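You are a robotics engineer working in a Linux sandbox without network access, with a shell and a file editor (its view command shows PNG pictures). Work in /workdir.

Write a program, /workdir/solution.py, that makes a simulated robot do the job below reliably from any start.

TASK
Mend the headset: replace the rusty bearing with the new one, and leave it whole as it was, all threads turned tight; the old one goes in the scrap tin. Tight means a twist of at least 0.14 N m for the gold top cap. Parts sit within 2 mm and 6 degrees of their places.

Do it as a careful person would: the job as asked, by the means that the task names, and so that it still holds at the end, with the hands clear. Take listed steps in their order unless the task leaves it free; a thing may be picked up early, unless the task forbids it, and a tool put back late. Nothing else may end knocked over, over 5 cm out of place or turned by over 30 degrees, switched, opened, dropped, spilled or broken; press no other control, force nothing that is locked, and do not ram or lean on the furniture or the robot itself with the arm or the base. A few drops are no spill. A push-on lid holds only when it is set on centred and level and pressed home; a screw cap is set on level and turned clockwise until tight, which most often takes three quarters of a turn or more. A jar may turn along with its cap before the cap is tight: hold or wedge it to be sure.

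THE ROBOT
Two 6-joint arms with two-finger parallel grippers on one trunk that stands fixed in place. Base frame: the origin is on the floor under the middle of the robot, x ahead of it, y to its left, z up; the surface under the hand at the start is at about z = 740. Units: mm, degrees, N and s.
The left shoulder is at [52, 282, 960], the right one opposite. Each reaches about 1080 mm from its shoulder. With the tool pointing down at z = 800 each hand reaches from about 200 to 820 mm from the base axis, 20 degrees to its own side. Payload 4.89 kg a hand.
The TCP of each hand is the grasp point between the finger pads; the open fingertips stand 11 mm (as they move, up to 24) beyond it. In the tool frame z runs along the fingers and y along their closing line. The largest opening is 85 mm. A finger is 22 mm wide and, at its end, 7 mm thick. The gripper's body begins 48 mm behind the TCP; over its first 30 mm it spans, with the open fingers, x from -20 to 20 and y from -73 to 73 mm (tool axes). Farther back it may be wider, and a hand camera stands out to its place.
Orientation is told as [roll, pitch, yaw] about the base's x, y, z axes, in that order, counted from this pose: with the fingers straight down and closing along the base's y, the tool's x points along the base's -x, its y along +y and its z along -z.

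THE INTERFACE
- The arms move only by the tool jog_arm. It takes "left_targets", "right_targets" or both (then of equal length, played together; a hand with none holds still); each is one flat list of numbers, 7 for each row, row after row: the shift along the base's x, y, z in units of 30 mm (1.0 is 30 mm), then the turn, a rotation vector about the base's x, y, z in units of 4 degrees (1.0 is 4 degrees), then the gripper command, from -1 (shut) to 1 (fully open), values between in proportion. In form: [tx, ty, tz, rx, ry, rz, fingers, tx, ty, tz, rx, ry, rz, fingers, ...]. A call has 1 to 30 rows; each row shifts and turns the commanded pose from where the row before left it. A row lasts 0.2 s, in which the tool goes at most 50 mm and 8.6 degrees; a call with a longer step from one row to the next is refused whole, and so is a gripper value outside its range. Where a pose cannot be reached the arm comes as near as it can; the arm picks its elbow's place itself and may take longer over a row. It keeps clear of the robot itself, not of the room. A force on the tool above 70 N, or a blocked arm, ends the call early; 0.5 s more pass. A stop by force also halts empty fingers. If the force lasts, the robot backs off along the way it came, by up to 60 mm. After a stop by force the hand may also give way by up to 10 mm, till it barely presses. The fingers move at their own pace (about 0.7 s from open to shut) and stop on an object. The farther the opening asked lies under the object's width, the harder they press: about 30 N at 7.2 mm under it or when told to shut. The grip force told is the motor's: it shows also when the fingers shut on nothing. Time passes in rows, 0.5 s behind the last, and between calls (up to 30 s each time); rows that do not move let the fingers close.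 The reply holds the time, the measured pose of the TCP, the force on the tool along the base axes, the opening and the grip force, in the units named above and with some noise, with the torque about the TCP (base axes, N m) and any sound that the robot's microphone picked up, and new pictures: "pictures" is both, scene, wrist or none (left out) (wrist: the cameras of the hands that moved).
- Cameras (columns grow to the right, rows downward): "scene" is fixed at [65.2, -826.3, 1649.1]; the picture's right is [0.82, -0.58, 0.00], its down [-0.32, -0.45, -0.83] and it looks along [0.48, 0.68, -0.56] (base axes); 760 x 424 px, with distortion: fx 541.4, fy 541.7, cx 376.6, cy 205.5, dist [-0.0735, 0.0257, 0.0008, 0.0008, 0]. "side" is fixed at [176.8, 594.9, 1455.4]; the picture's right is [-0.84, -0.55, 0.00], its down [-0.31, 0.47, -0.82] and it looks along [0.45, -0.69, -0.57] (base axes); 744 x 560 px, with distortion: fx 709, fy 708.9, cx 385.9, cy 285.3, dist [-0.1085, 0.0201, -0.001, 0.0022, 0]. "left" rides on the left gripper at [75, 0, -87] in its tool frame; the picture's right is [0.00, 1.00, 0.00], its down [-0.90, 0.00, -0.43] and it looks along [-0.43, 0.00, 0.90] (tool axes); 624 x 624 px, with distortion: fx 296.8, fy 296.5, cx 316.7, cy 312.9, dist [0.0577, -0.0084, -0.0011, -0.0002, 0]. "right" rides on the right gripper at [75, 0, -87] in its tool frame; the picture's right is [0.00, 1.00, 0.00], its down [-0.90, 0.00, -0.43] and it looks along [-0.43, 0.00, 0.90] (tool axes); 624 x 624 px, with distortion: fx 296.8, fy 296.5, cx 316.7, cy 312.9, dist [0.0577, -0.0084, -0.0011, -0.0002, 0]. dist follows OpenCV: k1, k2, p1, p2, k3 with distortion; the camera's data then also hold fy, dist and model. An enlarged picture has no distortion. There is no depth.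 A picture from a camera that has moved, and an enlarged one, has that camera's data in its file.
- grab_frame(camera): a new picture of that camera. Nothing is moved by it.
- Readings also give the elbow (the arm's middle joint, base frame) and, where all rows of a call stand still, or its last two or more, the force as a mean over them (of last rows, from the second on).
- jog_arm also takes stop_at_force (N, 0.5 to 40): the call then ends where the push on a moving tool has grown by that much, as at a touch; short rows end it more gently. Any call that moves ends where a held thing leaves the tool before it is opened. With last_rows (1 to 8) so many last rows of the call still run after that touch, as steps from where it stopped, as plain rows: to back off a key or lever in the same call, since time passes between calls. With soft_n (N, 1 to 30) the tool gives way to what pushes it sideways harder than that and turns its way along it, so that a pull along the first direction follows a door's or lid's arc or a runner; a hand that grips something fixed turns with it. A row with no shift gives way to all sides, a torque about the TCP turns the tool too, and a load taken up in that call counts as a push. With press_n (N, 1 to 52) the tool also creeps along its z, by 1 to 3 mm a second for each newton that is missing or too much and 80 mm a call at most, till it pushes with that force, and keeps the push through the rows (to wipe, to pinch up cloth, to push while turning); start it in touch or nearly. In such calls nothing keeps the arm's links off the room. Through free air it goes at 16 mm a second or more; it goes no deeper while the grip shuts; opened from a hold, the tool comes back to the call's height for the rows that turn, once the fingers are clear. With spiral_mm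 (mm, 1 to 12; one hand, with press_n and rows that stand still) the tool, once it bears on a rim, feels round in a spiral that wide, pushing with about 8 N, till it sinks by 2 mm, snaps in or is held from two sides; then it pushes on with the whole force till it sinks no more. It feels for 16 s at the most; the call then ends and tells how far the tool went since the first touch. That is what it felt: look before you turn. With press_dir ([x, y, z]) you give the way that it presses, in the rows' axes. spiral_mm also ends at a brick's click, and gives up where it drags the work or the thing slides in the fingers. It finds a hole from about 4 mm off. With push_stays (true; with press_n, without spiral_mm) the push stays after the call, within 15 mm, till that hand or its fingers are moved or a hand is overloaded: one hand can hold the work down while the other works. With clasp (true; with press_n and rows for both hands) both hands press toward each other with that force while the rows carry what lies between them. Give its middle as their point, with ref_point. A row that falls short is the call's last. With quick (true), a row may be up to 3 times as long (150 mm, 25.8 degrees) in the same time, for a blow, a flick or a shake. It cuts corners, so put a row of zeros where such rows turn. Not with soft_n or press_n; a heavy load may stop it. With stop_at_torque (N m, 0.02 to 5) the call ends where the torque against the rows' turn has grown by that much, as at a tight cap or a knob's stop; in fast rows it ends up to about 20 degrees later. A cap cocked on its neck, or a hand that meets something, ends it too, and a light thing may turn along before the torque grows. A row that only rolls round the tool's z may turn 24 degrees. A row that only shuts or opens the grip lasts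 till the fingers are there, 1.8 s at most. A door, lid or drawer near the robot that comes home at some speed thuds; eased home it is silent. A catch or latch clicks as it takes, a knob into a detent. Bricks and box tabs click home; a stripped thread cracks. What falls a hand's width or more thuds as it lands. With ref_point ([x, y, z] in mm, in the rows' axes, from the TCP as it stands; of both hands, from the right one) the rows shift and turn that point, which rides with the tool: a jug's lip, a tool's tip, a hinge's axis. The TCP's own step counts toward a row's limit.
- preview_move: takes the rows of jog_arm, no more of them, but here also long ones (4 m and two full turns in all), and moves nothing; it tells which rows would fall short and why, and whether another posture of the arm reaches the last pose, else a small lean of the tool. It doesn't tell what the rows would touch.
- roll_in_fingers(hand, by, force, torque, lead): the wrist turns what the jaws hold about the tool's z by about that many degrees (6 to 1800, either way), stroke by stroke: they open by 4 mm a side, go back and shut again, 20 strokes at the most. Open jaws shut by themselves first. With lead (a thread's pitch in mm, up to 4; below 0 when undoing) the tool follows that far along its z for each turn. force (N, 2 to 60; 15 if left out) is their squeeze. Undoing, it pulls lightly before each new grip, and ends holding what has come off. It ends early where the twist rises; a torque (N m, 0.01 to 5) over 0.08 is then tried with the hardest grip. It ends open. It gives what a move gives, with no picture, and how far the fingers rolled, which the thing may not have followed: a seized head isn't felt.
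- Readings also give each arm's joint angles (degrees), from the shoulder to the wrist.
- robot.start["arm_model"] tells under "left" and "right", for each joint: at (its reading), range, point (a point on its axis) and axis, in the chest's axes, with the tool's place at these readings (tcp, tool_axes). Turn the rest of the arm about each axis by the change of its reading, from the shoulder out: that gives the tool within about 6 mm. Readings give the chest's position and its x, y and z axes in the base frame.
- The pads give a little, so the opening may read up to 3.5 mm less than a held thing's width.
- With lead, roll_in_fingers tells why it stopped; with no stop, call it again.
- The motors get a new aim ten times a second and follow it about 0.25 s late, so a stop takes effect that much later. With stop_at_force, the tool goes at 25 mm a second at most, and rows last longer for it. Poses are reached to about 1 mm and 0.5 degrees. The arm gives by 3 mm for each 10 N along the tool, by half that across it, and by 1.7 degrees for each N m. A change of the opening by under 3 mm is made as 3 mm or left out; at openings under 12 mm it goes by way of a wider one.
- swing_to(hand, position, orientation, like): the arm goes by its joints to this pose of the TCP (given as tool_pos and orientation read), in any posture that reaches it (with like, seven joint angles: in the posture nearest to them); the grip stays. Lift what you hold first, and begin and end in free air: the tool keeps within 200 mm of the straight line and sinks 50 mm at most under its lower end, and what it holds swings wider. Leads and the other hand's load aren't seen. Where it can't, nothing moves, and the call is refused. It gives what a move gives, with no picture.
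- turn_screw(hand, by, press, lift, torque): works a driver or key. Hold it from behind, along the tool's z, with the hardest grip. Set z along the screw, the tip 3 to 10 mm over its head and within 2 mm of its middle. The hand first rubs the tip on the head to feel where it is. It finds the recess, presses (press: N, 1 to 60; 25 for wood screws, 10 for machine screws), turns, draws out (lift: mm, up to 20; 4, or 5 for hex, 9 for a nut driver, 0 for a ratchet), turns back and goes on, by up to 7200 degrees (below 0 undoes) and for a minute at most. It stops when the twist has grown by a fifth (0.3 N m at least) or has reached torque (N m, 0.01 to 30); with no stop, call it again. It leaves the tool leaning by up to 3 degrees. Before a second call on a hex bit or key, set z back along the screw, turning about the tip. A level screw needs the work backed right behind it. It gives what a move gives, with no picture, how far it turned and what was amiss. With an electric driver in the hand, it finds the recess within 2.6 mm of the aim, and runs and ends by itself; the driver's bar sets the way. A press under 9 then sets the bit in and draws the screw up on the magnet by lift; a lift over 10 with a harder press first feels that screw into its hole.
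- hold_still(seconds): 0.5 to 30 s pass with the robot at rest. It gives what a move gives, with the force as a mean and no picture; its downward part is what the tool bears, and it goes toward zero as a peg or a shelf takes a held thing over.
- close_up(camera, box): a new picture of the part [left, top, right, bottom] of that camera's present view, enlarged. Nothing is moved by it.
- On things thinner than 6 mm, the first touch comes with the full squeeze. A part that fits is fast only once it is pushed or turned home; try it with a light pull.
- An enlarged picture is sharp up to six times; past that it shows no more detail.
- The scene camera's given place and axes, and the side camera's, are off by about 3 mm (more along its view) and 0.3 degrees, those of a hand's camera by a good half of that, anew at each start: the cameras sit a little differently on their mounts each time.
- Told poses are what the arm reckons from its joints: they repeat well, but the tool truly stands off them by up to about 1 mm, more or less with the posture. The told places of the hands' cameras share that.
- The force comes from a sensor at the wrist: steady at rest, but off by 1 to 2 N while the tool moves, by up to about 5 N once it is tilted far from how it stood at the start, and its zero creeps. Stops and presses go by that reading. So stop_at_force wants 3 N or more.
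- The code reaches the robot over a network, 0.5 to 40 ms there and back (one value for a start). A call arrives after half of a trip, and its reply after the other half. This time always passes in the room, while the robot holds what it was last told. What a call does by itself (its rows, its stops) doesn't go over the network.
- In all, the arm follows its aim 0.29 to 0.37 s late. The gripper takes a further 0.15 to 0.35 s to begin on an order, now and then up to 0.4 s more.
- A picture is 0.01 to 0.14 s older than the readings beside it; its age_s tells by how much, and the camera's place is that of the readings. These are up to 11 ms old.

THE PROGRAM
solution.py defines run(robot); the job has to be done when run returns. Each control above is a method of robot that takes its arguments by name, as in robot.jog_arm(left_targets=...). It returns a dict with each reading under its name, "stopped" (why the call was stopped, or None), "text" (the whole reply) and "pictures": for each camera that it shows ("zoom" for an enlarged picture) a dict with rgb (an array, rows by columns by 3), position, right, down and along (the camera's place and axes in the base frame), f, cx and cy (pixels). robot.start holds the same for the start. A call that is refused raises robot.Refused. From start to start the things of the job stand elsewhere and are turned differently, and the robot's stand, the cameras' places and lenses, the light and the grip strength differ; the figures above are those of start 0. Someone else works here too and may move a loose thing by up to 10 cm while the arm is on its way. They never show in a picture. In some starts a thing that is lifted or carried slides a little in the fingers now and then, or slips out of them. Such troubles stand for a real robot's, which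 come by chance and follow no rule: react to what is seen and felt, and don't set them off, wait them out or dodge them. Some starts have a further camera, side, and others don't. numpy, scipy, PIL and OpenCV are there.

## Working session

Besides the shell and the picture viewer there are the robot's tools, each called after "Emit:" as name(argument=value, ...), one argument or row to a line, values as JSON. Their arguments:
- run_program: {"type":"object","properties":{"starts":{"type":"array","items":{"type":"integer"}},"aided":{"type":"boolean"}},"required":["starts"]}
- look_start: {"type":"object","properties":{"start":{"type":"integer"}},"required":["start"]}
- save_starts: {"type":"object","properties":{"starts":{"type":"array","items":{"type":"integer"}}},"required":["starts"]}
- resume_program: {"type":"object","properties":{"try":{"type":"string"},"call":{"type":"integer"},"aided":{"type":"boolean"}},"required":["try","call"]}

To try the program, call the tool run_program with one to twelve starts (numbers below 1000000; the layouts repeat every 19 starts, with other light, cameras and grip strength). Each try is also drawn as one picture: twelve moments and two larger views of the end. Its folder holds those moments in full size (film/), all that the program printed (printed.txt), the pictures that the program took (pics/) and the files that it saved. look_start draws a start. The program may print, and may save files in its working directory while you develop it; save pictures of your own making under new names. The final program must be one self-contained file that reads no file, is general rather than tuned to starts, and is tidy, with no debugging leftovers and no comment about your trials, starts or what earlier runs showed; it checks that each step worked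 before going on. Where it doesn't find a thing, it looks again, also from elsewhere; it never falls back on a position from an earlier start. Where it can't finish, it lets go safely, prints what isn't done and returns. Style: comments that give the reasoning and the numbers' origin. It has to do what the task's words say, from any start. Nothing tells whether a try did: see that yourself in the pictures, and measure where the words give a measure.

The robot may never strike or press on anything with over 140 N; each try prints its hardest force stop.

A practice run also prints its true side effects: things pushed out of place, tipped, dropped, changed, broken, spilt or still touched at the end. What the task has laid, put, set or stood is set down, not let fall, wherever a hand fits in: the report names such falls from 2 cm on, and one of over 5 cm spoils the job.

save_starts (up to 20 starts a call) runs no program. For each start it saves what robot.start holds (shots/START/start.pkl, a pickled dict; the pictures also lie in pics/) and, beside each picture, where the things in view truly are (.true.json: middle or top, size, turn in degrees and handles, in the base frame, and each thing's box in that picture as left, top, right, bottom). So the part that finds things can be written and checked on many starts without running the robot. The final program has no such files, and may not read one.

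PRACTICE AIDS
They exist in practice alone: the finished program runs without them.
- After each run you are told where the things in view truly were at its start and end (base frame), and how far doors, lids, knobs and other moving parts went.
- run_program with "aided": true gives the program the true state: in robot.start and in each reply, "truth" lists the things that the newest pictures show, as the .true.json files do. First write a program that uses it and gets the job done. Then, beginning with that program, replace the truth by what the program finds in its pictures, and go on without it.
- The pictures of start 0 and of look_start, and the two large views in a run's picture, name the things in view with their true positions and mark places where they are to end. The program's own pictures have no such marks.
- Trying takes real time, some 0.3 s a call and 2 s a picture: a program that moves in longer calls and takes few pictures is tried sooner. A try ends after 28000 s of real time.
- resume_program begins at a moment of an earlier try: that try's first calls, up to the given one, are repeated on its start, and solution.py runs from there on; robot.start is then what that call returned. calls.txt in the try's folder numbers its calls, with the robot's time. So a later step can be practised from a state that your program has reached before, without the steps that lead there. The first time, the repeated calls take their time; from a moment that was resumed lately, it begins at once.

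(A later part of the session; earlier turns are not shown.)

View /workdir/v/m_side_a.jpg

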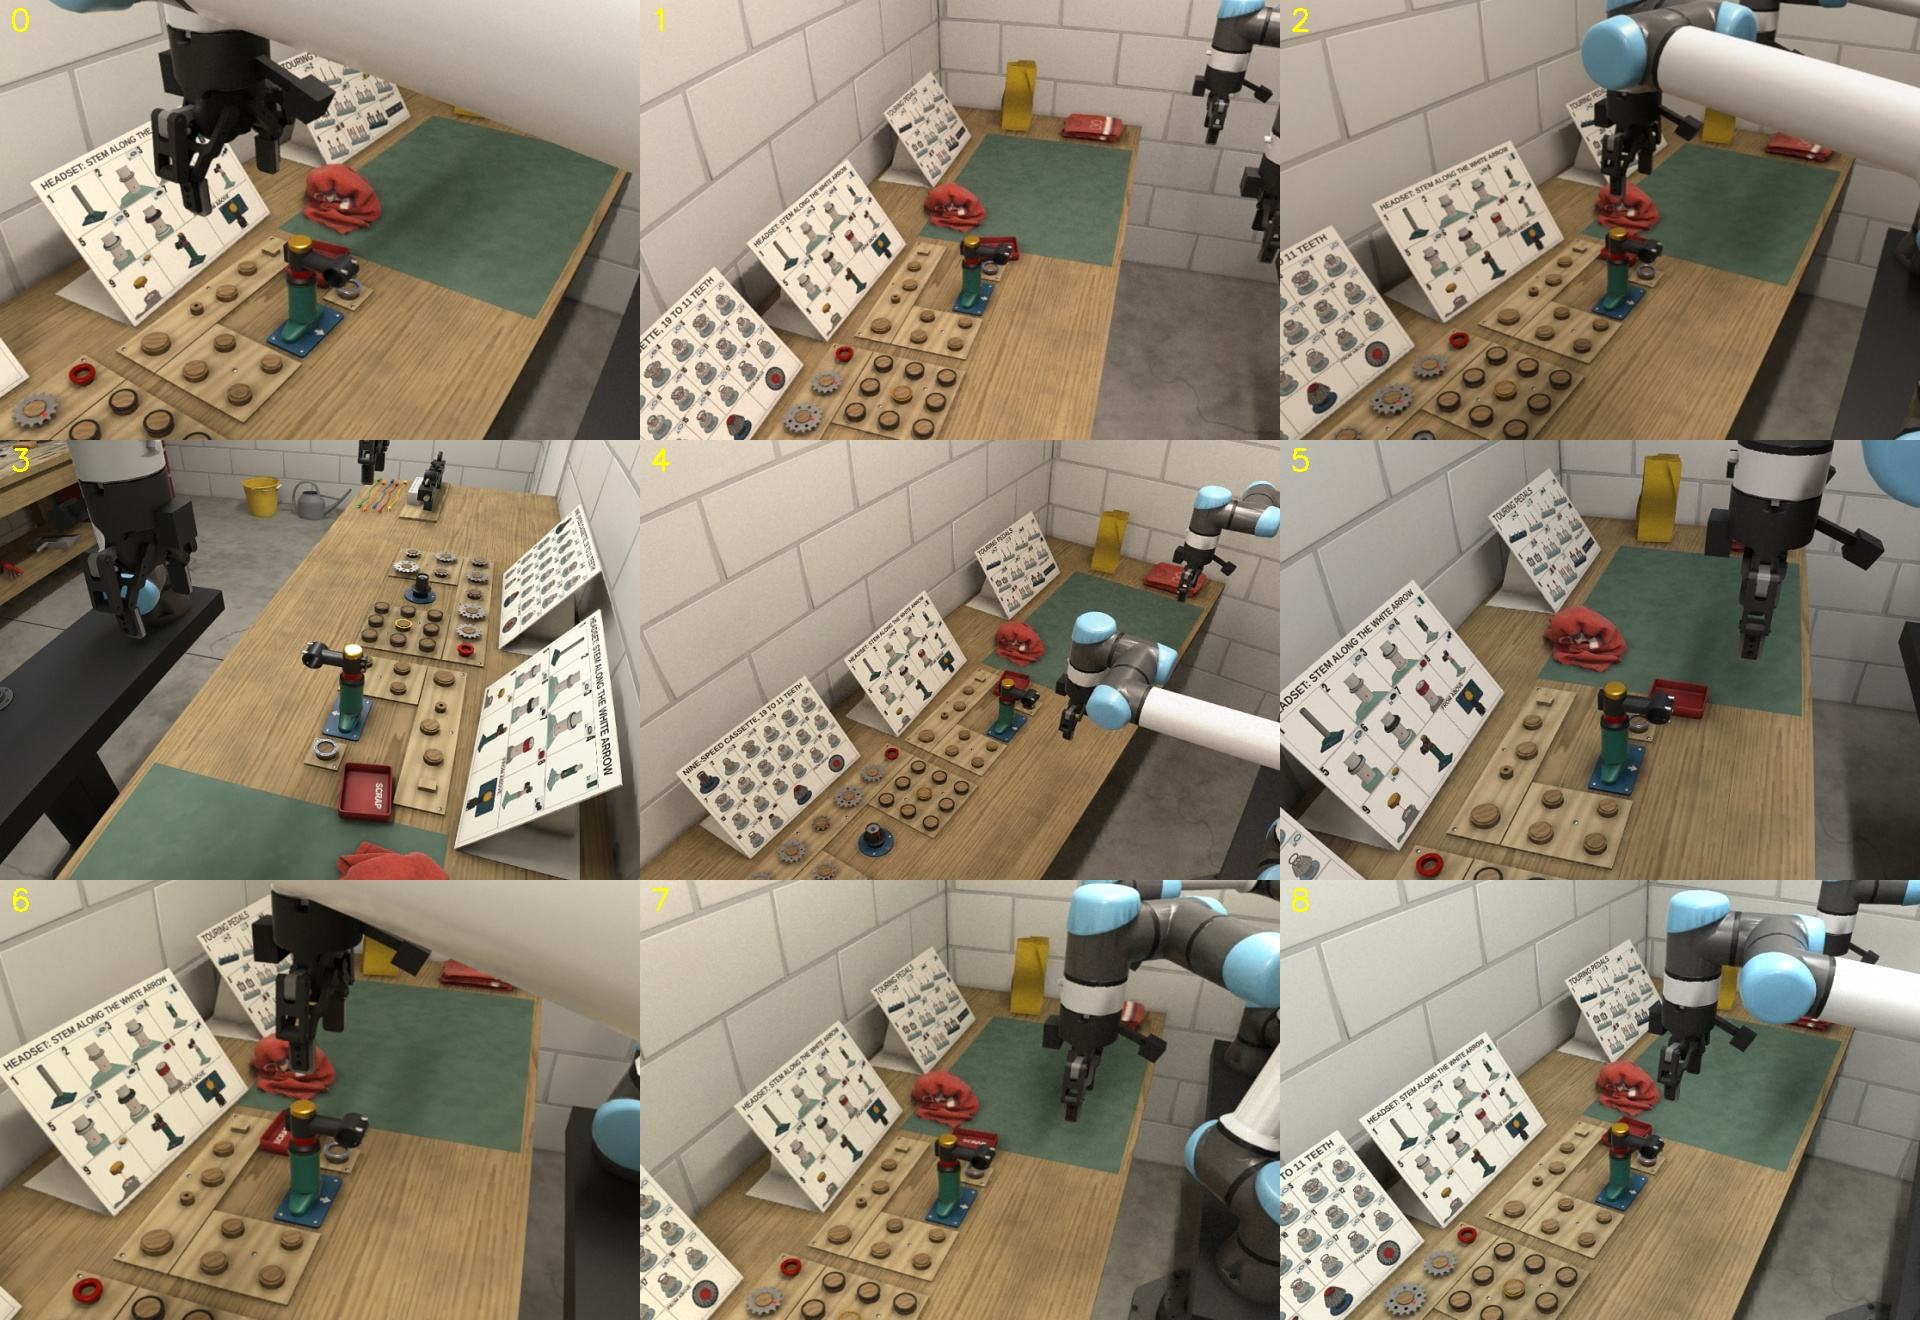

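View /workdir/v/m_side_b.jpg

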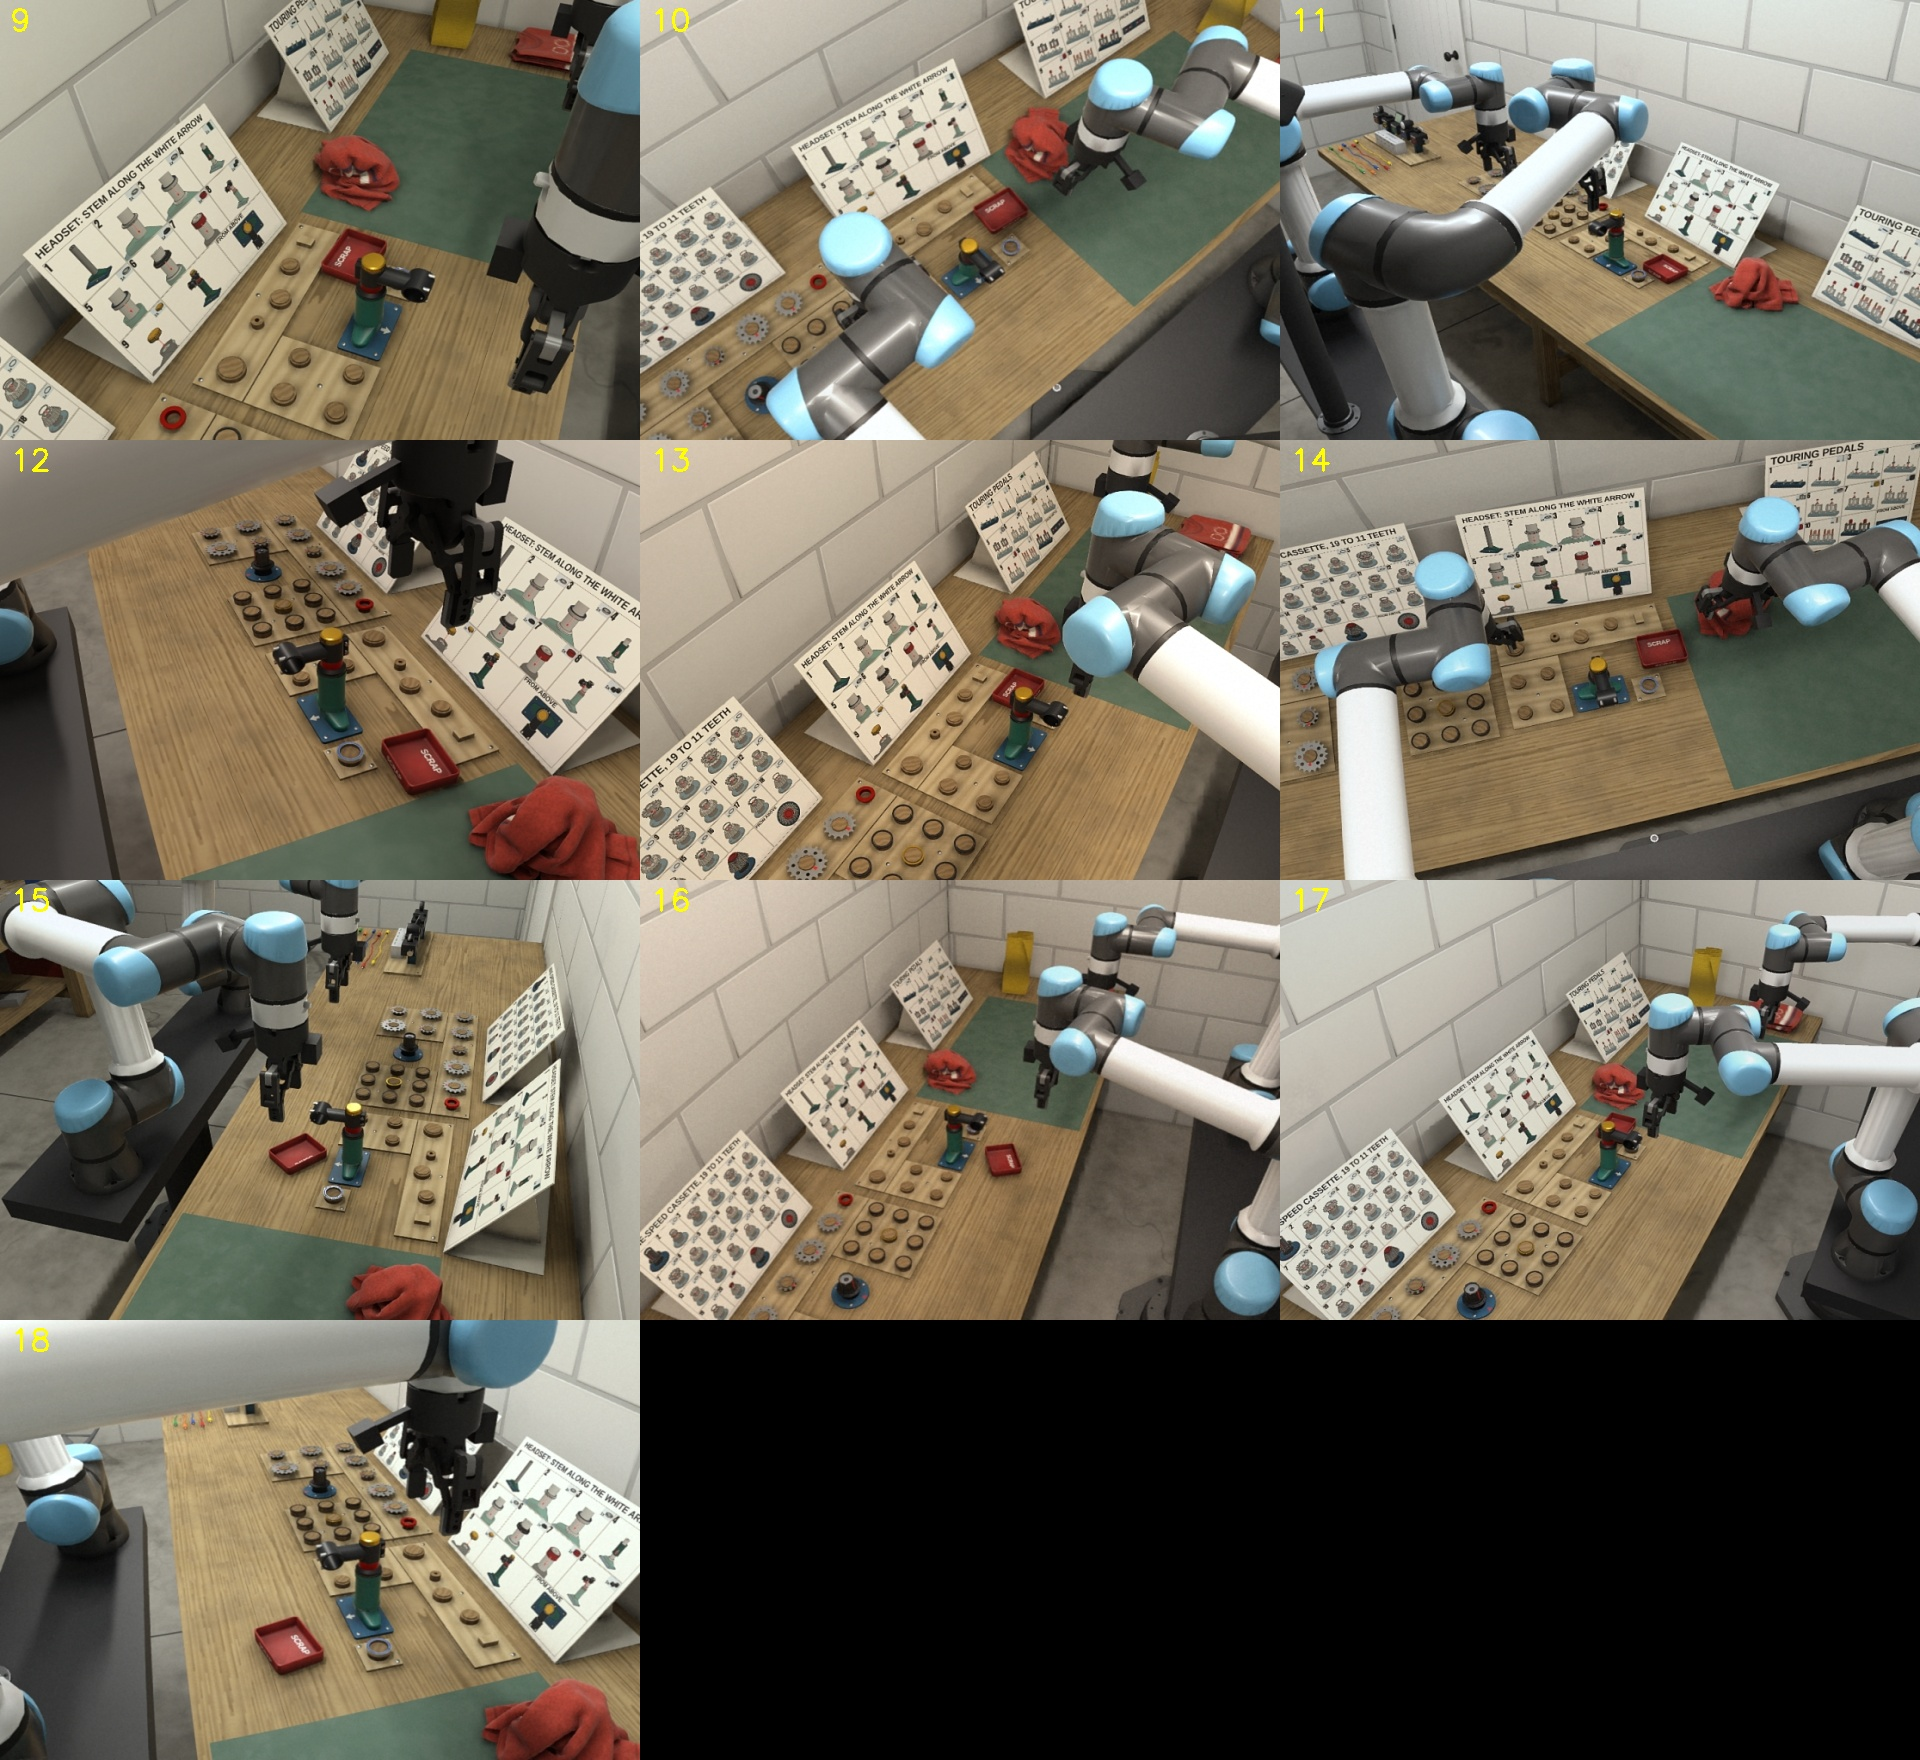

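```bash
cd /workdir; cat > lib0.py <<'EOF'
import numpy as np, cv2, pickle, os, time
from scipy.spatial.transform import Rotation as Rot
R0=np.diag([-1.,1,-1])
def rot(o): return Rot.from_euler('xyz',o,degrees=True)
class Arm:
    def __init__(s,robot,hand):
        s.r=robot; s.h=hand; s.last=robot.start; s.g=1.0
        s.sync()
        w=s.last[hand+'_gripper_width']
        s.g=1.0 if w>80 else -1.0
    def sync(s):
        s.p=np.array(s.last[s.h+'_tool_pos'],float); s.R=rot(s.last[s.h+'_orientation'])
    def get(s,k): return np.array(s.last[s.h+'_'+k])
    def show(s,tag=''):
        L=s.last
        print(tag,'t',L['time_s'],'p',s.get('tool_pos'),'o',s.get('orientation'),'F',s.get('contact_force'),'T',s.get('wrist_torque'),'w',s.get('gripper_width'),'gf',s.get('grip_force'),'stop',L['stopped'],flush=True)
    def jog(s,rows,**kw):
        s.last=s.r.jog_arm(**{s.h+'_targets':[float(x) for r in rows for x in r]},**kw)
        return s.last
    def go(s,p=None,o=None,g=None,step=30,astep=6,hold=1,**kw):
        s.sync()
        p=s.p if p is None else np.array(p,float)
        R=s.R if o is None else (o if isinstance(o,Rot) else rot(o))
        if g is not None: s.g=g
        d=p-s.p; rv=np.degrees((R*s.R.inv()).as_rotvec())
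        n=int(max(1,np.ceil(np.linalg.norm(d)/step),np.ceil(np.linalg.norm(rv)/astep)))
        rows=[list(d/n/30)+list(rv/n/4)+[s.g]]*n+[[0]*6+[s.g]]*hold
        while rows:
            s.jog(rows[:30],**kw); rows=rows[30:]
            if s.last['stopped']: break
        return s.last
    def width(s,w):
        s.g=float(np.clip(w/85*2-1,-1,1)); return s.jog([[0]*6+[s.g]])
def save(name,pic):
    cv2.imwrite(name+'.png',pic['rgb'][:,:,::-1]); pickle.dump(pic,open(name+'.pkl','wb'))
EOF
cat > solution.py <<'EOF'
import sys,os
sys.path.insert(0,'/workdir')
def run(robot):
    print(os.getcwd(), os.listdir('.'))
    print([m for m in dir(robot) if not m.startswith('_')])
    from lib0 import Arm,save,np
    a=Arm(robot,'right')
    l=Arm(robot,'left')
    l.go([450,450,1200],[0,0,0]); 
    a.go([600,-20,1050],[0,-20,0]); a.show()
    print(a.last['text'])
    save('card',robot.grab_frame(camera='right')['pictures']['right'])
    r=robot.close_up(camera='right',box=[130,130,500,500]); save('cardz',r['pictures']['zoom']); print(r['text'], {k:v for k,v in r['pictures']['zoom'].items() if k!='rgb'}, r['pictures']['zoom']['rgb'].shape)
    a.go([605,25,1000],[0,0,0]); a.show()
    save('top',robot.grab_frame(camera='right')['pictures']['right'])
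    r=robot.close_up(camera='right',box=[200,150,430,380]); save('topz',r['pictures']['zoom'])
    a.go([605,25,1100],[0,0,0]); a.show()
    save('top2',robot.grab_frame(camera='right')['pictures']['right'])
    r=robot.close_up(camera='side',box=[300,280,460,460]); save('sidez',r['pictures']['zoom'])
    a.go([480,-250,1150],[0,0,0]); a.show()
    r=robot.close_up(camera='side',box=[30,130,330,420]); save('sidecard',r['pictures']['zoom'])
    r=robot.close_up(camera='side',box=[120,290,360,540]); save('sidepegs',r['pictures']['zoom'])
    r=robot.close_up(camera='scene',box=[310,200,410,320]); save('scenez',r['pictures']['zoom'])
EOF
```

```text
(no output)
```

Emit:
run_program(
  starts=[0],
  aided=true,
)

```text
start 0: the program ran to its end; ended at 12 s after 14 calls; force stops 0; side effects: none; picture: runs/002_start0/film.png
truly, at the start (base frame, mm): green head tube middle [605.0, 25.0, 815.0], turned -90.0 degrees; new bearing middle [588.0, -87.0, 762.0], turned -90.0 degrees; black bearing cover middle [605.0, 25.0, 862.0], turned -90.0 degrees; red steerer sleeve middle [605.0, 25.0, 875.0], turned -90.0 degrees; short black stem middle [573.0, 25.0, 903.0], turned -90.0 degrees; gold top cap middle [605.0, 25.0, 924.0], turned -90.0 degrees; scrap tin top [678.0, -127.0, 744.0], turned -80.0 degrees; black cog spacer middle [575.0, 310.0, 761.0], turned -90.0 degrees
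truly, at the end (base frame, mm): crown race middle [605.0, 25.0, 771.0], turned -90.0 degrees; new bearing middle [605.0, 25.0, 774.0], turned -90.0 degrees; green head tube middle [605.0, 25.0, 815.0], turned -90.0 degrees; new bearing middle [588.0, -87.0, 762.0], turned -90.0 degrees; black bearing cover middle [605.0, 25.0, 862.0], turned -90.0 degrees; red steerer sleeve middle [605.0, 25.0, 875.0], turned -90.0 degrees; short black stem middle [573.0, 25.0, 903.0], turned -90.0 degrees; gold top cap middle [605.0, 25.0, 924.0], turned -90.0 degrees; rusty bearing middle [605.0, 25.0, 855.0], turned -90.0 degrees; scrap tin top [678.0, -127.0, 744.0], turned -80.0 degrees
/workdir/runs/002_start0 ['.link', 'solution.py', 'printed.txt', 'pics']
['Refused', 'start']
 t 5.5 p [ 600.2  -19.8 1049.5] o [  0.1 -20.1   0. ] F [ 0.9 -0.3  0.1] T [0.02 0.14 0.01] w 85.2 gf 0.1 stop None
time_s: 5.5
left_tool_pos: [449.8, 450.3, 1199.6]
left_orientation: [0.0, -0.1, 0.0]
left_contact_force: [-0.3, 0.1, 0.3]
left_wrist_torque: [-0.03, -0.04, -0.01]
left_gripper_width: 85.2
left_grip_force: 0.1
left_joint angles: [-24.5, -16.1, 0.0, 95.3, 79.3, 90.0, -24.4]
left_elbow: [-45.0, 364.9, 1368.0]
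right_tool_pos: [600.2, -19.8, 1049.5]
right_orientation: [0.1, -20.1, 0.0]
right_contact_force: [0.9, -0.3, 0.1]
right_wrist_torque: [0.02, 0.14, 0.01]
right_gripper_width: 85.2
right_grip_force: 0.1
right_joint angles: [28.4, 17.0, 0.0, 90.9, 125.8, 99.3, 27.0]
right_elbow: [166.1, -355.0, 1366.8]
right joints allow a turn about the tool's z of: [140.0, -200.0]
chest position: [0.2, 0.0, 960.1]
chest axes: [[1.0, 0.0001, 0.0], [-0.0001, 1.0, 0.0], [0.0, 0.0, 1.0]]
1.72 times; it has an f, cx and cy of its own {'position': array([ 500. ,  -20.3, 1104.4]), 'right': array([3.0e-04, 1.0e+00, 3.1e-03]), 'down': array([ 0.7004, -0.0024,  0.7137]), 'along': array([ 0.7137,  0.0019, -0.7004]), 'f': 510.2, 'cx': 314.5, 'cy': 307.9, 'age_s': 0.039} (624, 624, 3)
 t 7.2 p [ 604.8   24.7 1000. ] o [-0.1  0.1  0. ] F [-0.1  0.  -0.3] T [ 0.   -0.02 -0.01] w 85.2 gf 0.1 stop None
 t 9.0 p [ 605.2   25.2 1099.9] o [-0.1  0.   0. ] F [ 0.   0.1 -0.4] T [-0.02  0.   -0.02] w 85.2 gf 0.0 stop None
 t 12.1 p [ 479.4 -249.6 1150.4] o [0. 0. 0.] F [ 0.1  0.1 -0.3] T [-0.02  0.01 -0.01] w 85.2 gf 0.0 stop None
```

View /workdir/runs/002_start0/cardz.png

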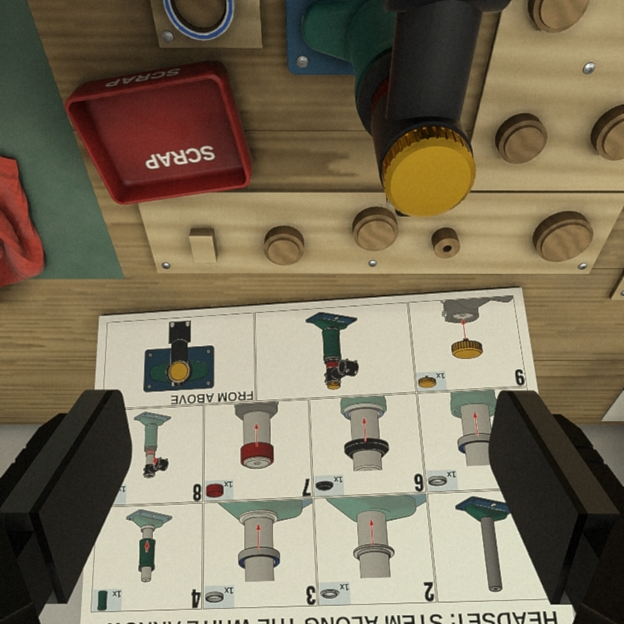

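View /workdir/runs/002_start0/sidecard.png

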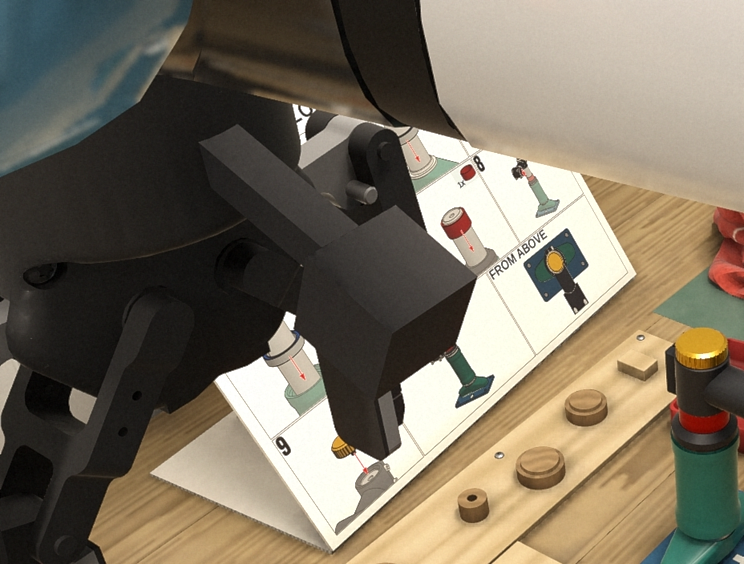

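View /workdir/runs/002_start0/top.png

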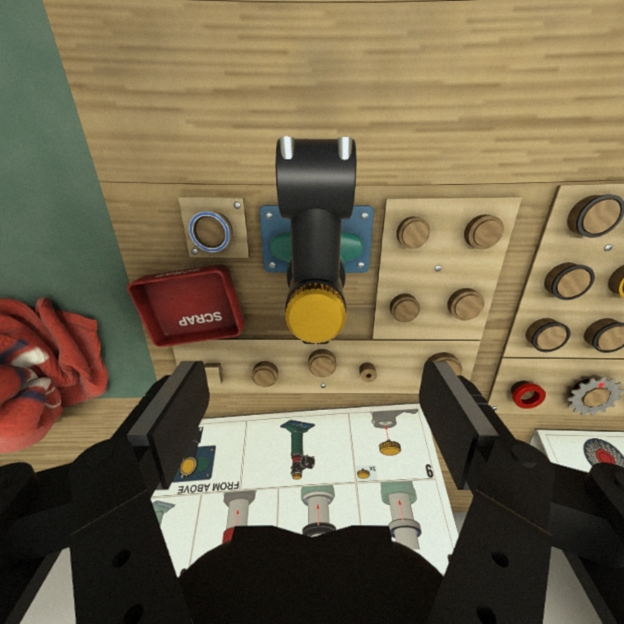

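View /workdir/runs/002_start0/sidez.png

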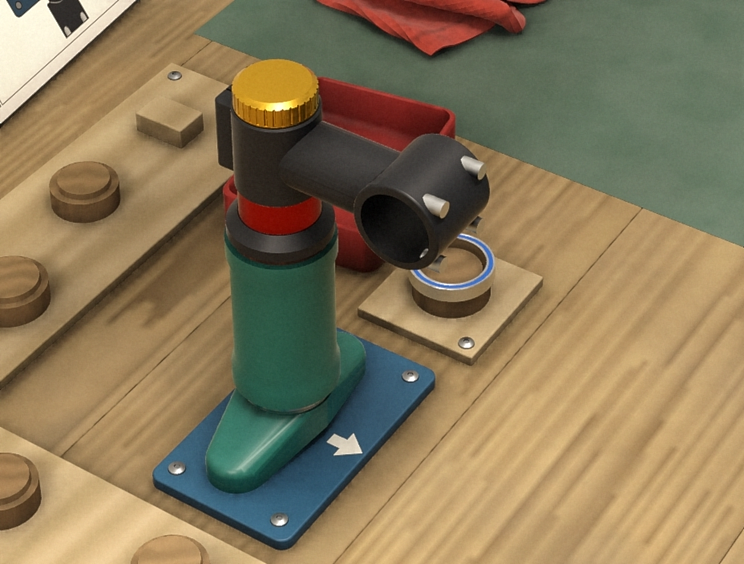

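View /workdir/runs/002_start0/sidepegs.png

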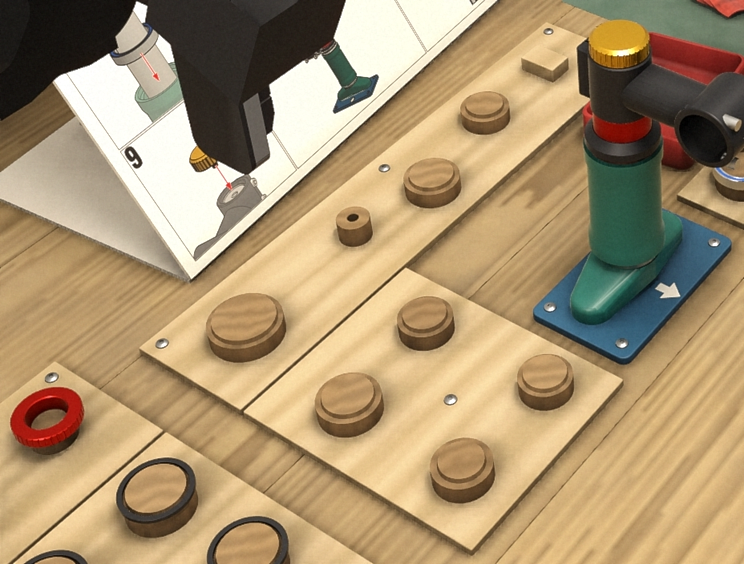

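```bash
cd /workdir; cat > solution.py <<'EOF'
import sys,os
sys.path.insert(0,'/workdir')
def run(robot):
    from lib0 import Arm,save,np
    a=Arm(robot,'right')
    def truth(L):
        for t in L.get('truth',[]):
            if 'cog' not in t['name']: print('    ',{k:v for k,v in t.items() if k in('name','centre','yaw','tilt','foot_top_z')})
    a.go([440,-120,800],[0,0,0]); a.show()
    for w in (85,60,41,20):
        a.go([440,-120,775],[0,0,0],g=w/42.5-1,hold=3); 
        a.jog([[0,0,-1/30,0,0,0,a.g]]*30,stop_at_force=4); a.show(f'touch {w}')
        a.last=robot.hold_still(seconds=0.5); a.show('  held')
    a.go([440,-120,1000],[0,0,0],g=50/42.5-1)
    a.go([605,25,1000],[0,0,0])
    a.go([605,25,949],[0,0,0],hold=3); a.show('at cap')
    a.jog([[0]*6+[-1]]); a.g=-1; a.show('shut')
    a.last=robot.hold_still(seconds=0.5); a.show('  held')
    save('cap',robot.grab_frame(camera='right')['pictures']['right'])
    for i in range(5):
        a.jog([[0,0,0.03/30,0,0,2/4,-1]]*5); a.show('turn')
    print(a.last['text'])
    r=robot.grab_frame(camera='side'); print(type(r.get('truth'))); truth(r)
    a.last=robot.roll_in_fingers(hand='right',by=-720,lead=-1.0,force=20); print(a.last['text'])
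    r=robot.close_up(camera='side',box=[300,240,460,420]); save('sidez',r['pictures']['zoom']); truth(r)
EOF
```

```text
(no output)
```

Emit:
run_program(
  starts=[0],
  aided=true,
)

```text
start 0: the program ran to its end; ended at 116 s after 27 calls; force stops 0; side effects: none; picture: runs/003_start0/film.png
truly, at the start (base frame, mm): green head tube middle [605.0, 25.0, 815.0], turned -90.0 degrees; new bearing middle [588.0, -87.0, 762.0], turned -90.0 degrees; black bearing cover middle [605.0, 25.0, 862.0], turned -90.0 degrees; red steerer sleeve middle [605.0, 25.0, 875.0], turned -90.0 degrees; short black stem middle [573.0, 25.0, 903.0], turned -90.0 degrees; gold top cap middle [605.0, 25.0, 924.0], turned -90.0 degrees; scrap tin top [678.0, -127.0, 744.0], turned -80.0 degrees; black cog spacer middle [575.0, 310.0, 761.0], turned -90.0 degrees
truly, at the end (base frame, mm): crown race middle [605.0, 25.0, 771.0], turned -90.0 degrees; new bearing middle [605.0, 25.0, 774.0], turned -90.0 degrees; green head tube middle [605.0, 25.0, 815.0], turned -90.0 degrees; new bearing middle [588.0, -87.0, 762.0], turned -90.0 degrees; black bearing cover middle [605.0, 25.0, 862.0], turned -90.0 degrees; red steerer sleeve middle [605.0, 25.0, 875.0], turned -90.0 degrees; short black stem middle [573.0, 25.0, 903.0], turned -89.0 degrees; gold top cap middle [605.0, 25.0, 926.0], turned -40.0 degrees; rusty bearing middle [605.0, 25.0, 855.0], turned -90.0 degrees; scrap tin top [678.0, -127.0, 744.0], turned -80.0 degrees; scrap tin middle [678.0, -127.0, 754.0], turned -80.0 degrees; black cog spacer middle [575.0, 310.0, 761.0], turned -90.0 degrees; black cog spacer middle [645.0, 310.0, 761.0], turned -90.0 degrees; black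 cog spacer middle [715.0, 310.0, 761.0], turned -90.0 degrees; headset leaflet middle [952.0, -19.0, 873.0], turned -84.0 degrees; red lockring middle [805.0, 310.0, 760.0], turned -90.0 degrees
'red lockring', 'centre': [805.0, 310.0, 760.0], 'yaw': -90.0, 'tilt': 0, 'foot_top_z': [754.0, 766.0]}
     {'name': 'gold base shim', 'centre': [645.0, 380.0, 761.0], 'yaw': -90.0, 'tilt': 0, 'foot_top_z': [760.0, 762.0]}
time_s: 115.6
left_tool_pos: [496.4, 260.5, 1192.0]
left_orientation: [0.0, -0.1, 0.0]
left_contact_force: [0.3, 0.1, 0.0]
left_mean force: [0.36, 0.09, -0.04]
left_wrist_torque: [-0.01, 0.07, 0.0]
left_gripper_width: 85.2
left_grip_force: 0.1
left_joint angles: [3.3, -5.9, 0.0, 88.4, 82.5, 90.0, 3.3]
left_elbow: [16.0, 415.9, 1383.0]
right_tool_pos: [605.6, 25.1, 951.5]
right_orientation: [0.4, -0.9, 49.9]
right_contact_force: [0.4, -0.6, 0.2]
right_mean force: [0.35, -0.49, 0.27]
right_wrist_torque: [0.07, 0.05, -0.01]
right_gripper_width: 51.3
right_grip_force: 0.2
right_joint angles: [28.0, 31.0, 0.0, 78.7, 110.4, 89.3, -21.8]
right_elbow: [250.1, -310.8, 1323.9]
chest position: [0.2, 0.0, 960.1]
chest axes: [[1.0, 0.0, 0.0], [0.0, 1.0, 0.0], [0.0, 0.0, 1.0]]
fingers rolled: -720.0
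strokes: 6
     {'name': 'crown race', 'centre': [605.0, 25.0, 771.0], 'yaw': -90.0, 'tilt': 0, 'foot_top_z': [768.0, 774.0]}
     {'name': 'new bearing', 'centre': [605.0, 25.0, 774.0], 'yaw': -90.0, 'tilt': 0, 'foot_top_z': [770.0, 778.0]}
     {'name': 'green head tube', 'centre': [605.0, 25.0, 815.0], 'yaw': -90.0, 'tilt': 0, 'foot_top_z': [775.0, 855.0]}
     {'name': 'new bearing', 'centre': [588.0, -87.0, 762.0], 'yaw': -90.0, 'tilt': 0, 'foot_top_z': [758.0, 766.0]}
     {'name': 'black bearing cover', 'centre': [605.0, 25.0, 862.0], 'yaw': -90.0, 'tilt': 0, 'foot_top_z': [857.0, 868.0]}
     {'name': 'red steerer sleeve', 'centre': [605.0, 25.0, 875.0], 'yaw': -90.0, 'tilt': 0, 'foot_top_z': [868.0, 883.0]}
     {'name': 'short black stem', 'centre': [573.0, 25.0, 903.0], 'yaw': -89.0, 'tilt': 0, 'foot_top_z': [882.0, 923.0]}
     {'name': 'gold top cap', 'centre': [605.0, 25.0, 926.0], 'yaw': -40.0, 'tilt': 0, 'foot_top_z': [917.0, 936.0]}
     {'name': 'rusty bearing', 'centre': [605.0, 25.0, 855.0], 'yaw': -90.0, 'tilt': 0, 'foot_top_z': [851.0, 859.0]}
     {'name': 'scrap tin', 'yaw': -80.0}
     {'name': 'scrap tin', 'centre': [678.0, -127.0, 754.0], 'yaw': -80.0, 'tilt': 0, 'foot_top_z': [740.0, 768.0]}
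     {'name': 'headset leaflet', 'centre': [952.0, -19.0, 873.0], 'yaw': -84.0, 'tilt': 0, 'foot_top_z': [740.0, 1005.0]}
     {'name': 'red lockring', 'centre': [805.0, 310.0, 760.0], 'yaw': -90.0, 'tilt': 0, 'foot_top_z': [754.0, 766.0]}
```

```bash
cd /workdir; grep -v "name'" runs/003_start0/printed.txt | head -24; cat runs/003_start0/calls.txt | cut -c1-150
```

```text
 t 4.1 p [ 439.6 -119.7  800.2] o [0. 0. 0.] F [0.2 0.  0. ] T [ 0.01  0.02 -0.01] w 85.2 gf 0.1 stop None
touch 85 t 11.5 p [ 439.7 -119.7  750.8] o [0. 0. 0.] F [0.5 0.4 0.7] T [-0.04  0.04  0.01] w 85.2 gf 0.3 stop stopped in row 27 (right hand): the force on the tool changed by as much as was asked; the commanded pose now lies on the row's line, as far along as the tool got
  held t 12.5 p [ 439.7 -119.7  750.8] o [0. 0. 0.] F [0.2 0.1 0.5] T [-0.02  0.04  0.01] w 85.2 gf 0.0 stop None
touch 60 t 18.3 p [ 439.9 -120.   758.9] o [0. 0. 0.] F [-0.1  0.   0.4] T [-0.01 -0.02  0.  ] w 60.0 gf 0.0 stop stopped in row 19 (right hand): the force on the tool changed by as much as was asked; the commanded pose now lies on the row's line, as far along as the tool got
  held t 19.3 p [ 440.  -119.9  758.9] o [0. 0. 0.] F [-0.2  0.1  0.4] T [-0.03 -0.02  0.  ] w 60.0 gf 0.0 stop None
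touch 41 t 24.2 p [ 439.7 -120.6  762.2] o [0. 0. 0.] F [ 0.1 -0.3  0.3] T [ 0.04  0.01 -0.01] w 41.1 gf 0.0 stop stopped in row 15 (right hand): the force on the tool changed by as much as was asked; the commanded pose now lies on the row's line, as far along as the tool got
  held t 25.2 p [ 439.8 -120.5  762.3] o [0. 0. 0.] F [ 0.1 -0.3  0.3] T [0.04 0.01 0.  ] w 41.1 gf 0.0 stop None
touch 20 t 29.9 p [ 440.6 -119.7  764.2] o [0. 0. 0.] F [ 0.1 -0.4  0. ] T [0.07 0.01 0.  ] w 20.4 gf 0.0 stop stopped in row 13 (right hand): the force on the tool changed by as much as was asked; the commanded pose now lies on the row's line, as far along as the tool got
  held t 30.9 p [ 440.6 -119.7  764.3] o [0. 0. 0.] F [ 0.1 -0.3  0. ] T [ 0.04  0.03 -0.01] w 20.4 gf 0.0 stop None
at cap t 37.4 p [605.   25.8 949.6] o [0. 0. 0.] F [-0.2  0.1  0. ] T [-0.01 -0.02  0.  ] w 50.1 gf 0.1 stop None
shut t 39.2 p [605.2  25.  948.6] o [-0.2  0.   0. ] F [-0.2 -2.6  0.5] T [-0.09 -0.01 -0.01] w 33.9 gf 29.5 stop None
  held t 40.2 p [605.2  25.  948.6] o [-0.2  0.   0. ] F [-0.2 -2.9  0.8] T [-0.05  0.01 -0.02] w 33.9 gf 30.2 stop None
turn t 41.9 p [605.2  25.  948.7] o [-0.1 -0.1  9.5] F [ 0.2 -0.2  0.2] T [ 0.02  0.01 -0.2 ] w 33.9 gf 29.5 stop None
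turn t 43.5 p [605.2  25.  948.7] o [-0.1 -0.1 20. ] F [-0.4  0.  -0.1] T [ 0.01 -0.07 -0.09] w 33.9 gf 30.0 stop None
turn t 45.2 p [605.2  25.  948.7] o [-0.2 -0.1 29.8] F [-2.2 -2.5  0. ] T [ 0.03 -0.01 -0.03] w 33.9 gf 29.7 stop None
turn t 46.8 p [605.2  25.  948.7] o [-0.2  0.  40. ] F [-2.2 -2.8  0.4] T [ 0.    0.02 -0.04] w 33.9 gf 29.5 stop None
turn t 48.5 p [605.2  25.  948.8] o [-0.2  0.  50.1] F [-2.2 -3.   0.4] T [ 0.01  0.03 -0.03] w 33.9 gf 29.9 stop None
time_s: 48.5
left_tool_pos: [496.4, 260.4, 1192.1]
left_orientation: [0.0, -0.1, 0.0]
left_contact_force: [-0.1, 0.4, 0.0]
left_wrist_torque: [-0.06, -0.01, 0.0]
left_gripper_width: 85.2
left_grip_force: 0.1
1 4.1 s jog_arm
2 5.5 s jog_arm
3 11.5 s jog_arm
4 12.5 s hold_still
5 13.9 s jog_arm
6 18.3 s jog_arm
7 19.3 s hold_still
8 20.8 s jog_arm
9 24.2 s jog_arm
10 25.2 s hold_still
11 26.7 s jog_arm
12 29.9 s jog_arm
13 30.9 s hold_still
14 33.3 s jog_arm
15 35.7 s jog_arm
16 37.4 s jog_arm
17 39.2 s jog_arm
18 40.2 s hold_still
19 40.2 s grab_frame
20 41.9 s jog_arm
21 43.5 s jog_arm
22 45.2 s jog_arm
23 46.8 s jog_arm
24 48.5 s jog_arm
25 48.5 s grab_frame
26 115.6 s roll_in_fingers
27 115.6 s close_up
```

View /workdir/runs/003_start0/cap.png

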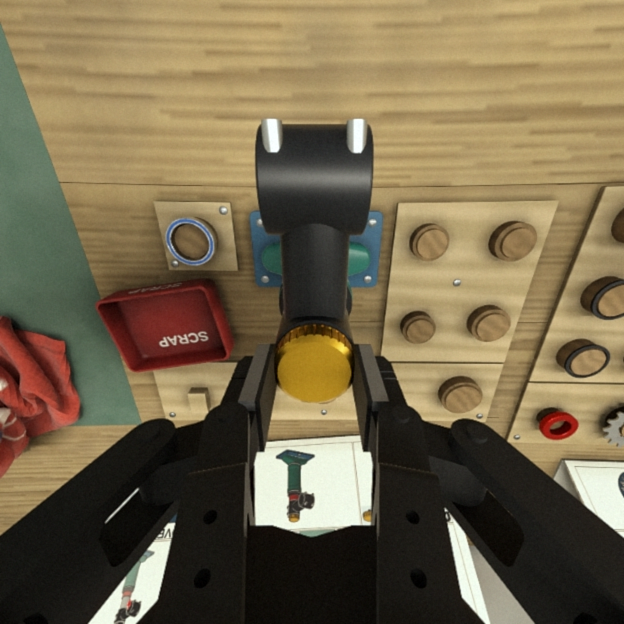

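```bash
cd /workdir; cat >> lib0.py <<'EOF'
KEEP=('rusty bearing','new bearing','black bearing cover','red steerer sleeve','short black stem','gold top cap','scrap tin','green head tube')
def truth(L):
    for t in L.get('truth',[]):
        if t['name'] in KEEP and 'centre' in t and not (t['name']=='new bearing' and t['centre'][2]==774): print('    ',t['name'],t['centre'],'yaw',t['yaw'],'tilt',t['tilt'],t['foot_top_z'])
def extra(L):
    print('    |',' | '.join(l for l in L['text'].split('\n') if not l.startswith(('left_','right_','chest','time_s'))))
EOF
cat > solution.py <<'EOF'
import sys,os
sys.path.insert(0,'/workdir')
def run(robot):
    from lib0 import Arm,save,np,truth,extra
    a=Arm(robot,'right')
    a.last=robot.roll_in_fingers(hand='right',by=-1800,lead=-1.0,force=20); a.show(); extra(a.last); print([k for k in a.last])
    r=robot.close_up(camera='side',box=[300,240,460,420]); save('sidez',r['pictures']['zoom']); truth(r)
    if a.get('gripper_width')>40: return
    a.g=-1
    a.jog([[0,0,2/30,0,0,0,-1]]*10,stop_at_force=6); a.show()
    r=robot.close_up(camera='side',box=[300,240,460,420]); save('sidez2',r['pictures']['zoom']); truth(r)
    save('cap',robot.grab_frame(camera='right')['pictures']['right'])
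EOF
```

```text
(no output)
```

Emit:
resume_program(
  try="003_start0",
  call=26,
  aided=true,
)

```text
start 0: the program ran to its end; ended at 186 s after 5 calls; force stops 0; side effects: hs cap is still touched; picture: runs/004_start0/film.png
truly, at the start (base frame, mm): green head tube middle [605.0, 25.0, 815.0], turned -90.0 degrees; new bearing middle [588.0, -87.0, 762.0], turned -90.0 degrees; black bearing cover middle [605.0, 25.0, 862.0], turned -90.0 degrees; red steerer sleeve middle [605.0, 25.0, 875.0], turned -90.0 degrees; short black stem middle [573.0, 25.0, 903.0], turned -90.0 degrees; gold top cap middle [605.0, 25.0, 924.0], turned -90.0 degrees; scrap tin top [678.0, -127.0, 744.0], turned -80.0 degrees; black cog spacer middle [575.0, 310.0, 761.0], turned -90.0 degrees
truly, at the end (base frame, mm): crown race middle [605.0, 25.0, 771.0], turned -90.0 degrees; new bearing middle [605.0, 25.0, 774.0], turned -90.0 degrees; green head tube middle [605.0, 25.0, 815.0], turned -90.0 degrees; new bearing middle [588.0, -87.0, 762.0], turned -90.0 degrees; black bearing cover middle [605.0, 25.0, 862.0], turned -90.0 degrees; red steerer sleeve middle [605.0, 25.0, 875.0], turned -90.0 degrees; short black stem middle [573.0, 25.0, 903.0], turned -89.0 degrees; gold top cap middle [605.0, 25.0, 953.0], turned 90.0 degrees; rusty bearing middle [605.0, 25.0, 855.0], turned -90.0 degrees; scrap tin top [678.0, -127.0, 744.0], turned -80.0 degrees; scrap tin middle [678.0, -127.0, 754.0], turned -80.0 degrees; black cog spacer middle [575.0, 310.0, 761.0], turned -90.0 degrees; black cog spacer middle [645.0, 310.0, 761.0], turned -90.0 degrees; black cog spacer middle [715.0, 310.0, 761.0], turned -90.0 degrees; headset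 leaflet middle [952.0, -19.0, 873.0], turned -84.0 degrees; red lockring middle [805.0, 310.0, 760.0], turned -90.0 degrees
 t 183.4 p [604.9  24.9 958.7] o [  -0.5    0.  -179.8] F [ 0.2 -0.2 -0.2] T [ 0.01  0.02 -0.03] w 33.9 gf 30.3 stop it has come off its thread and is still held
    | fingers rolled: -850.0 | strokes: 6 | stopped: it has come off its thread and is still held
['stopped', 'text', 'time_s', 'left_tool_pos', 'left_orientation', 'left_contact_force', 'left_wrist_torque', 'left_gripper_width', 'left_grip_force', 'left_joint angles', 'left_elbow', 'right_tool_pos', 'right_orientation', 'right_contact_force', 'right_wrist_torque', 'right_gripper_width', 'right_grip_force', 'right_joint angles', 'right_elbow', 'chest position', 'chest axes', 'fingers rolled', 'strokes', 'truth', 'pictures']
     green head tube [605.0, 25.0, 815.0] yaw -90.0 tilt 0 [775.0, 855.0]
     new bearing [588.0, -87.0, 762.0] yaw -90.0 tilt 0 [758.0, 766.0]
     black bearing cover [605.0, 25.0, 862.0] yaw -90.0 tilt 0 [857.0, 868.0]
     red steerer sleeve [605.0, 25.0, 875.0] yaw -90.0 tilt 0 [868.0, 883.0]
     short black stem [573.0, 25.0, 903.0] yaw -89.0 tilt 0 [882.0, 923.0]
     gold top cap [605.0, 25.0, 934.0] yaw 90.0 tilt 2 [923.0, 944.0]
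     rusty bearing [605.0, 25.0, 855.0] yaw -90.0 tilt 0 [851.0, 859.0]
     scrap tin [678.0, -127.0, 754.0] yaw -80.0 tilt 0 [740.0, 768.0]
 t 186.1 p [604.6  24.9 978.5] o [  -0.5    0.  -179.8] F [ 0.1  0.2 -0.5] T [-0.01 -0.01 -0.01] w 33.9 gf 29.7 stop None
     green head tube [605.0, 25.0, 815.0] yaw -90.0 tilt 0 [775.0, 855.0]
     new bearing [588.0, -87.0, 762.0] yaw -90.0 tilt 0 [758.0, 766.0]
     black bearing cover [605.0, 25.0, 862.0] yaw -90.0 tilt 0 [857.0, 868.0]
     red steerer sleeve [605.0, 25.0, 875.0] yaw -90.0 tilt 0 [868.0, 883.0]
     short black stem [573.0, 25.0, 903.0] yaw -89.0 tilt 0 [882.0, 923.0]
     gold top cap [605.0, 25.0, 953.0] yaw 90.0 tilt 2 [943.0, 964.0]
     rusty bearing [605.0, 25.0, 855.0] yaw -90.0 tilt 0 [851.0, 859.0]
     scrap tin [678.0, -127.0, 754.0] yaw -80.0 tilt 0 [740.0, 768.0]
```

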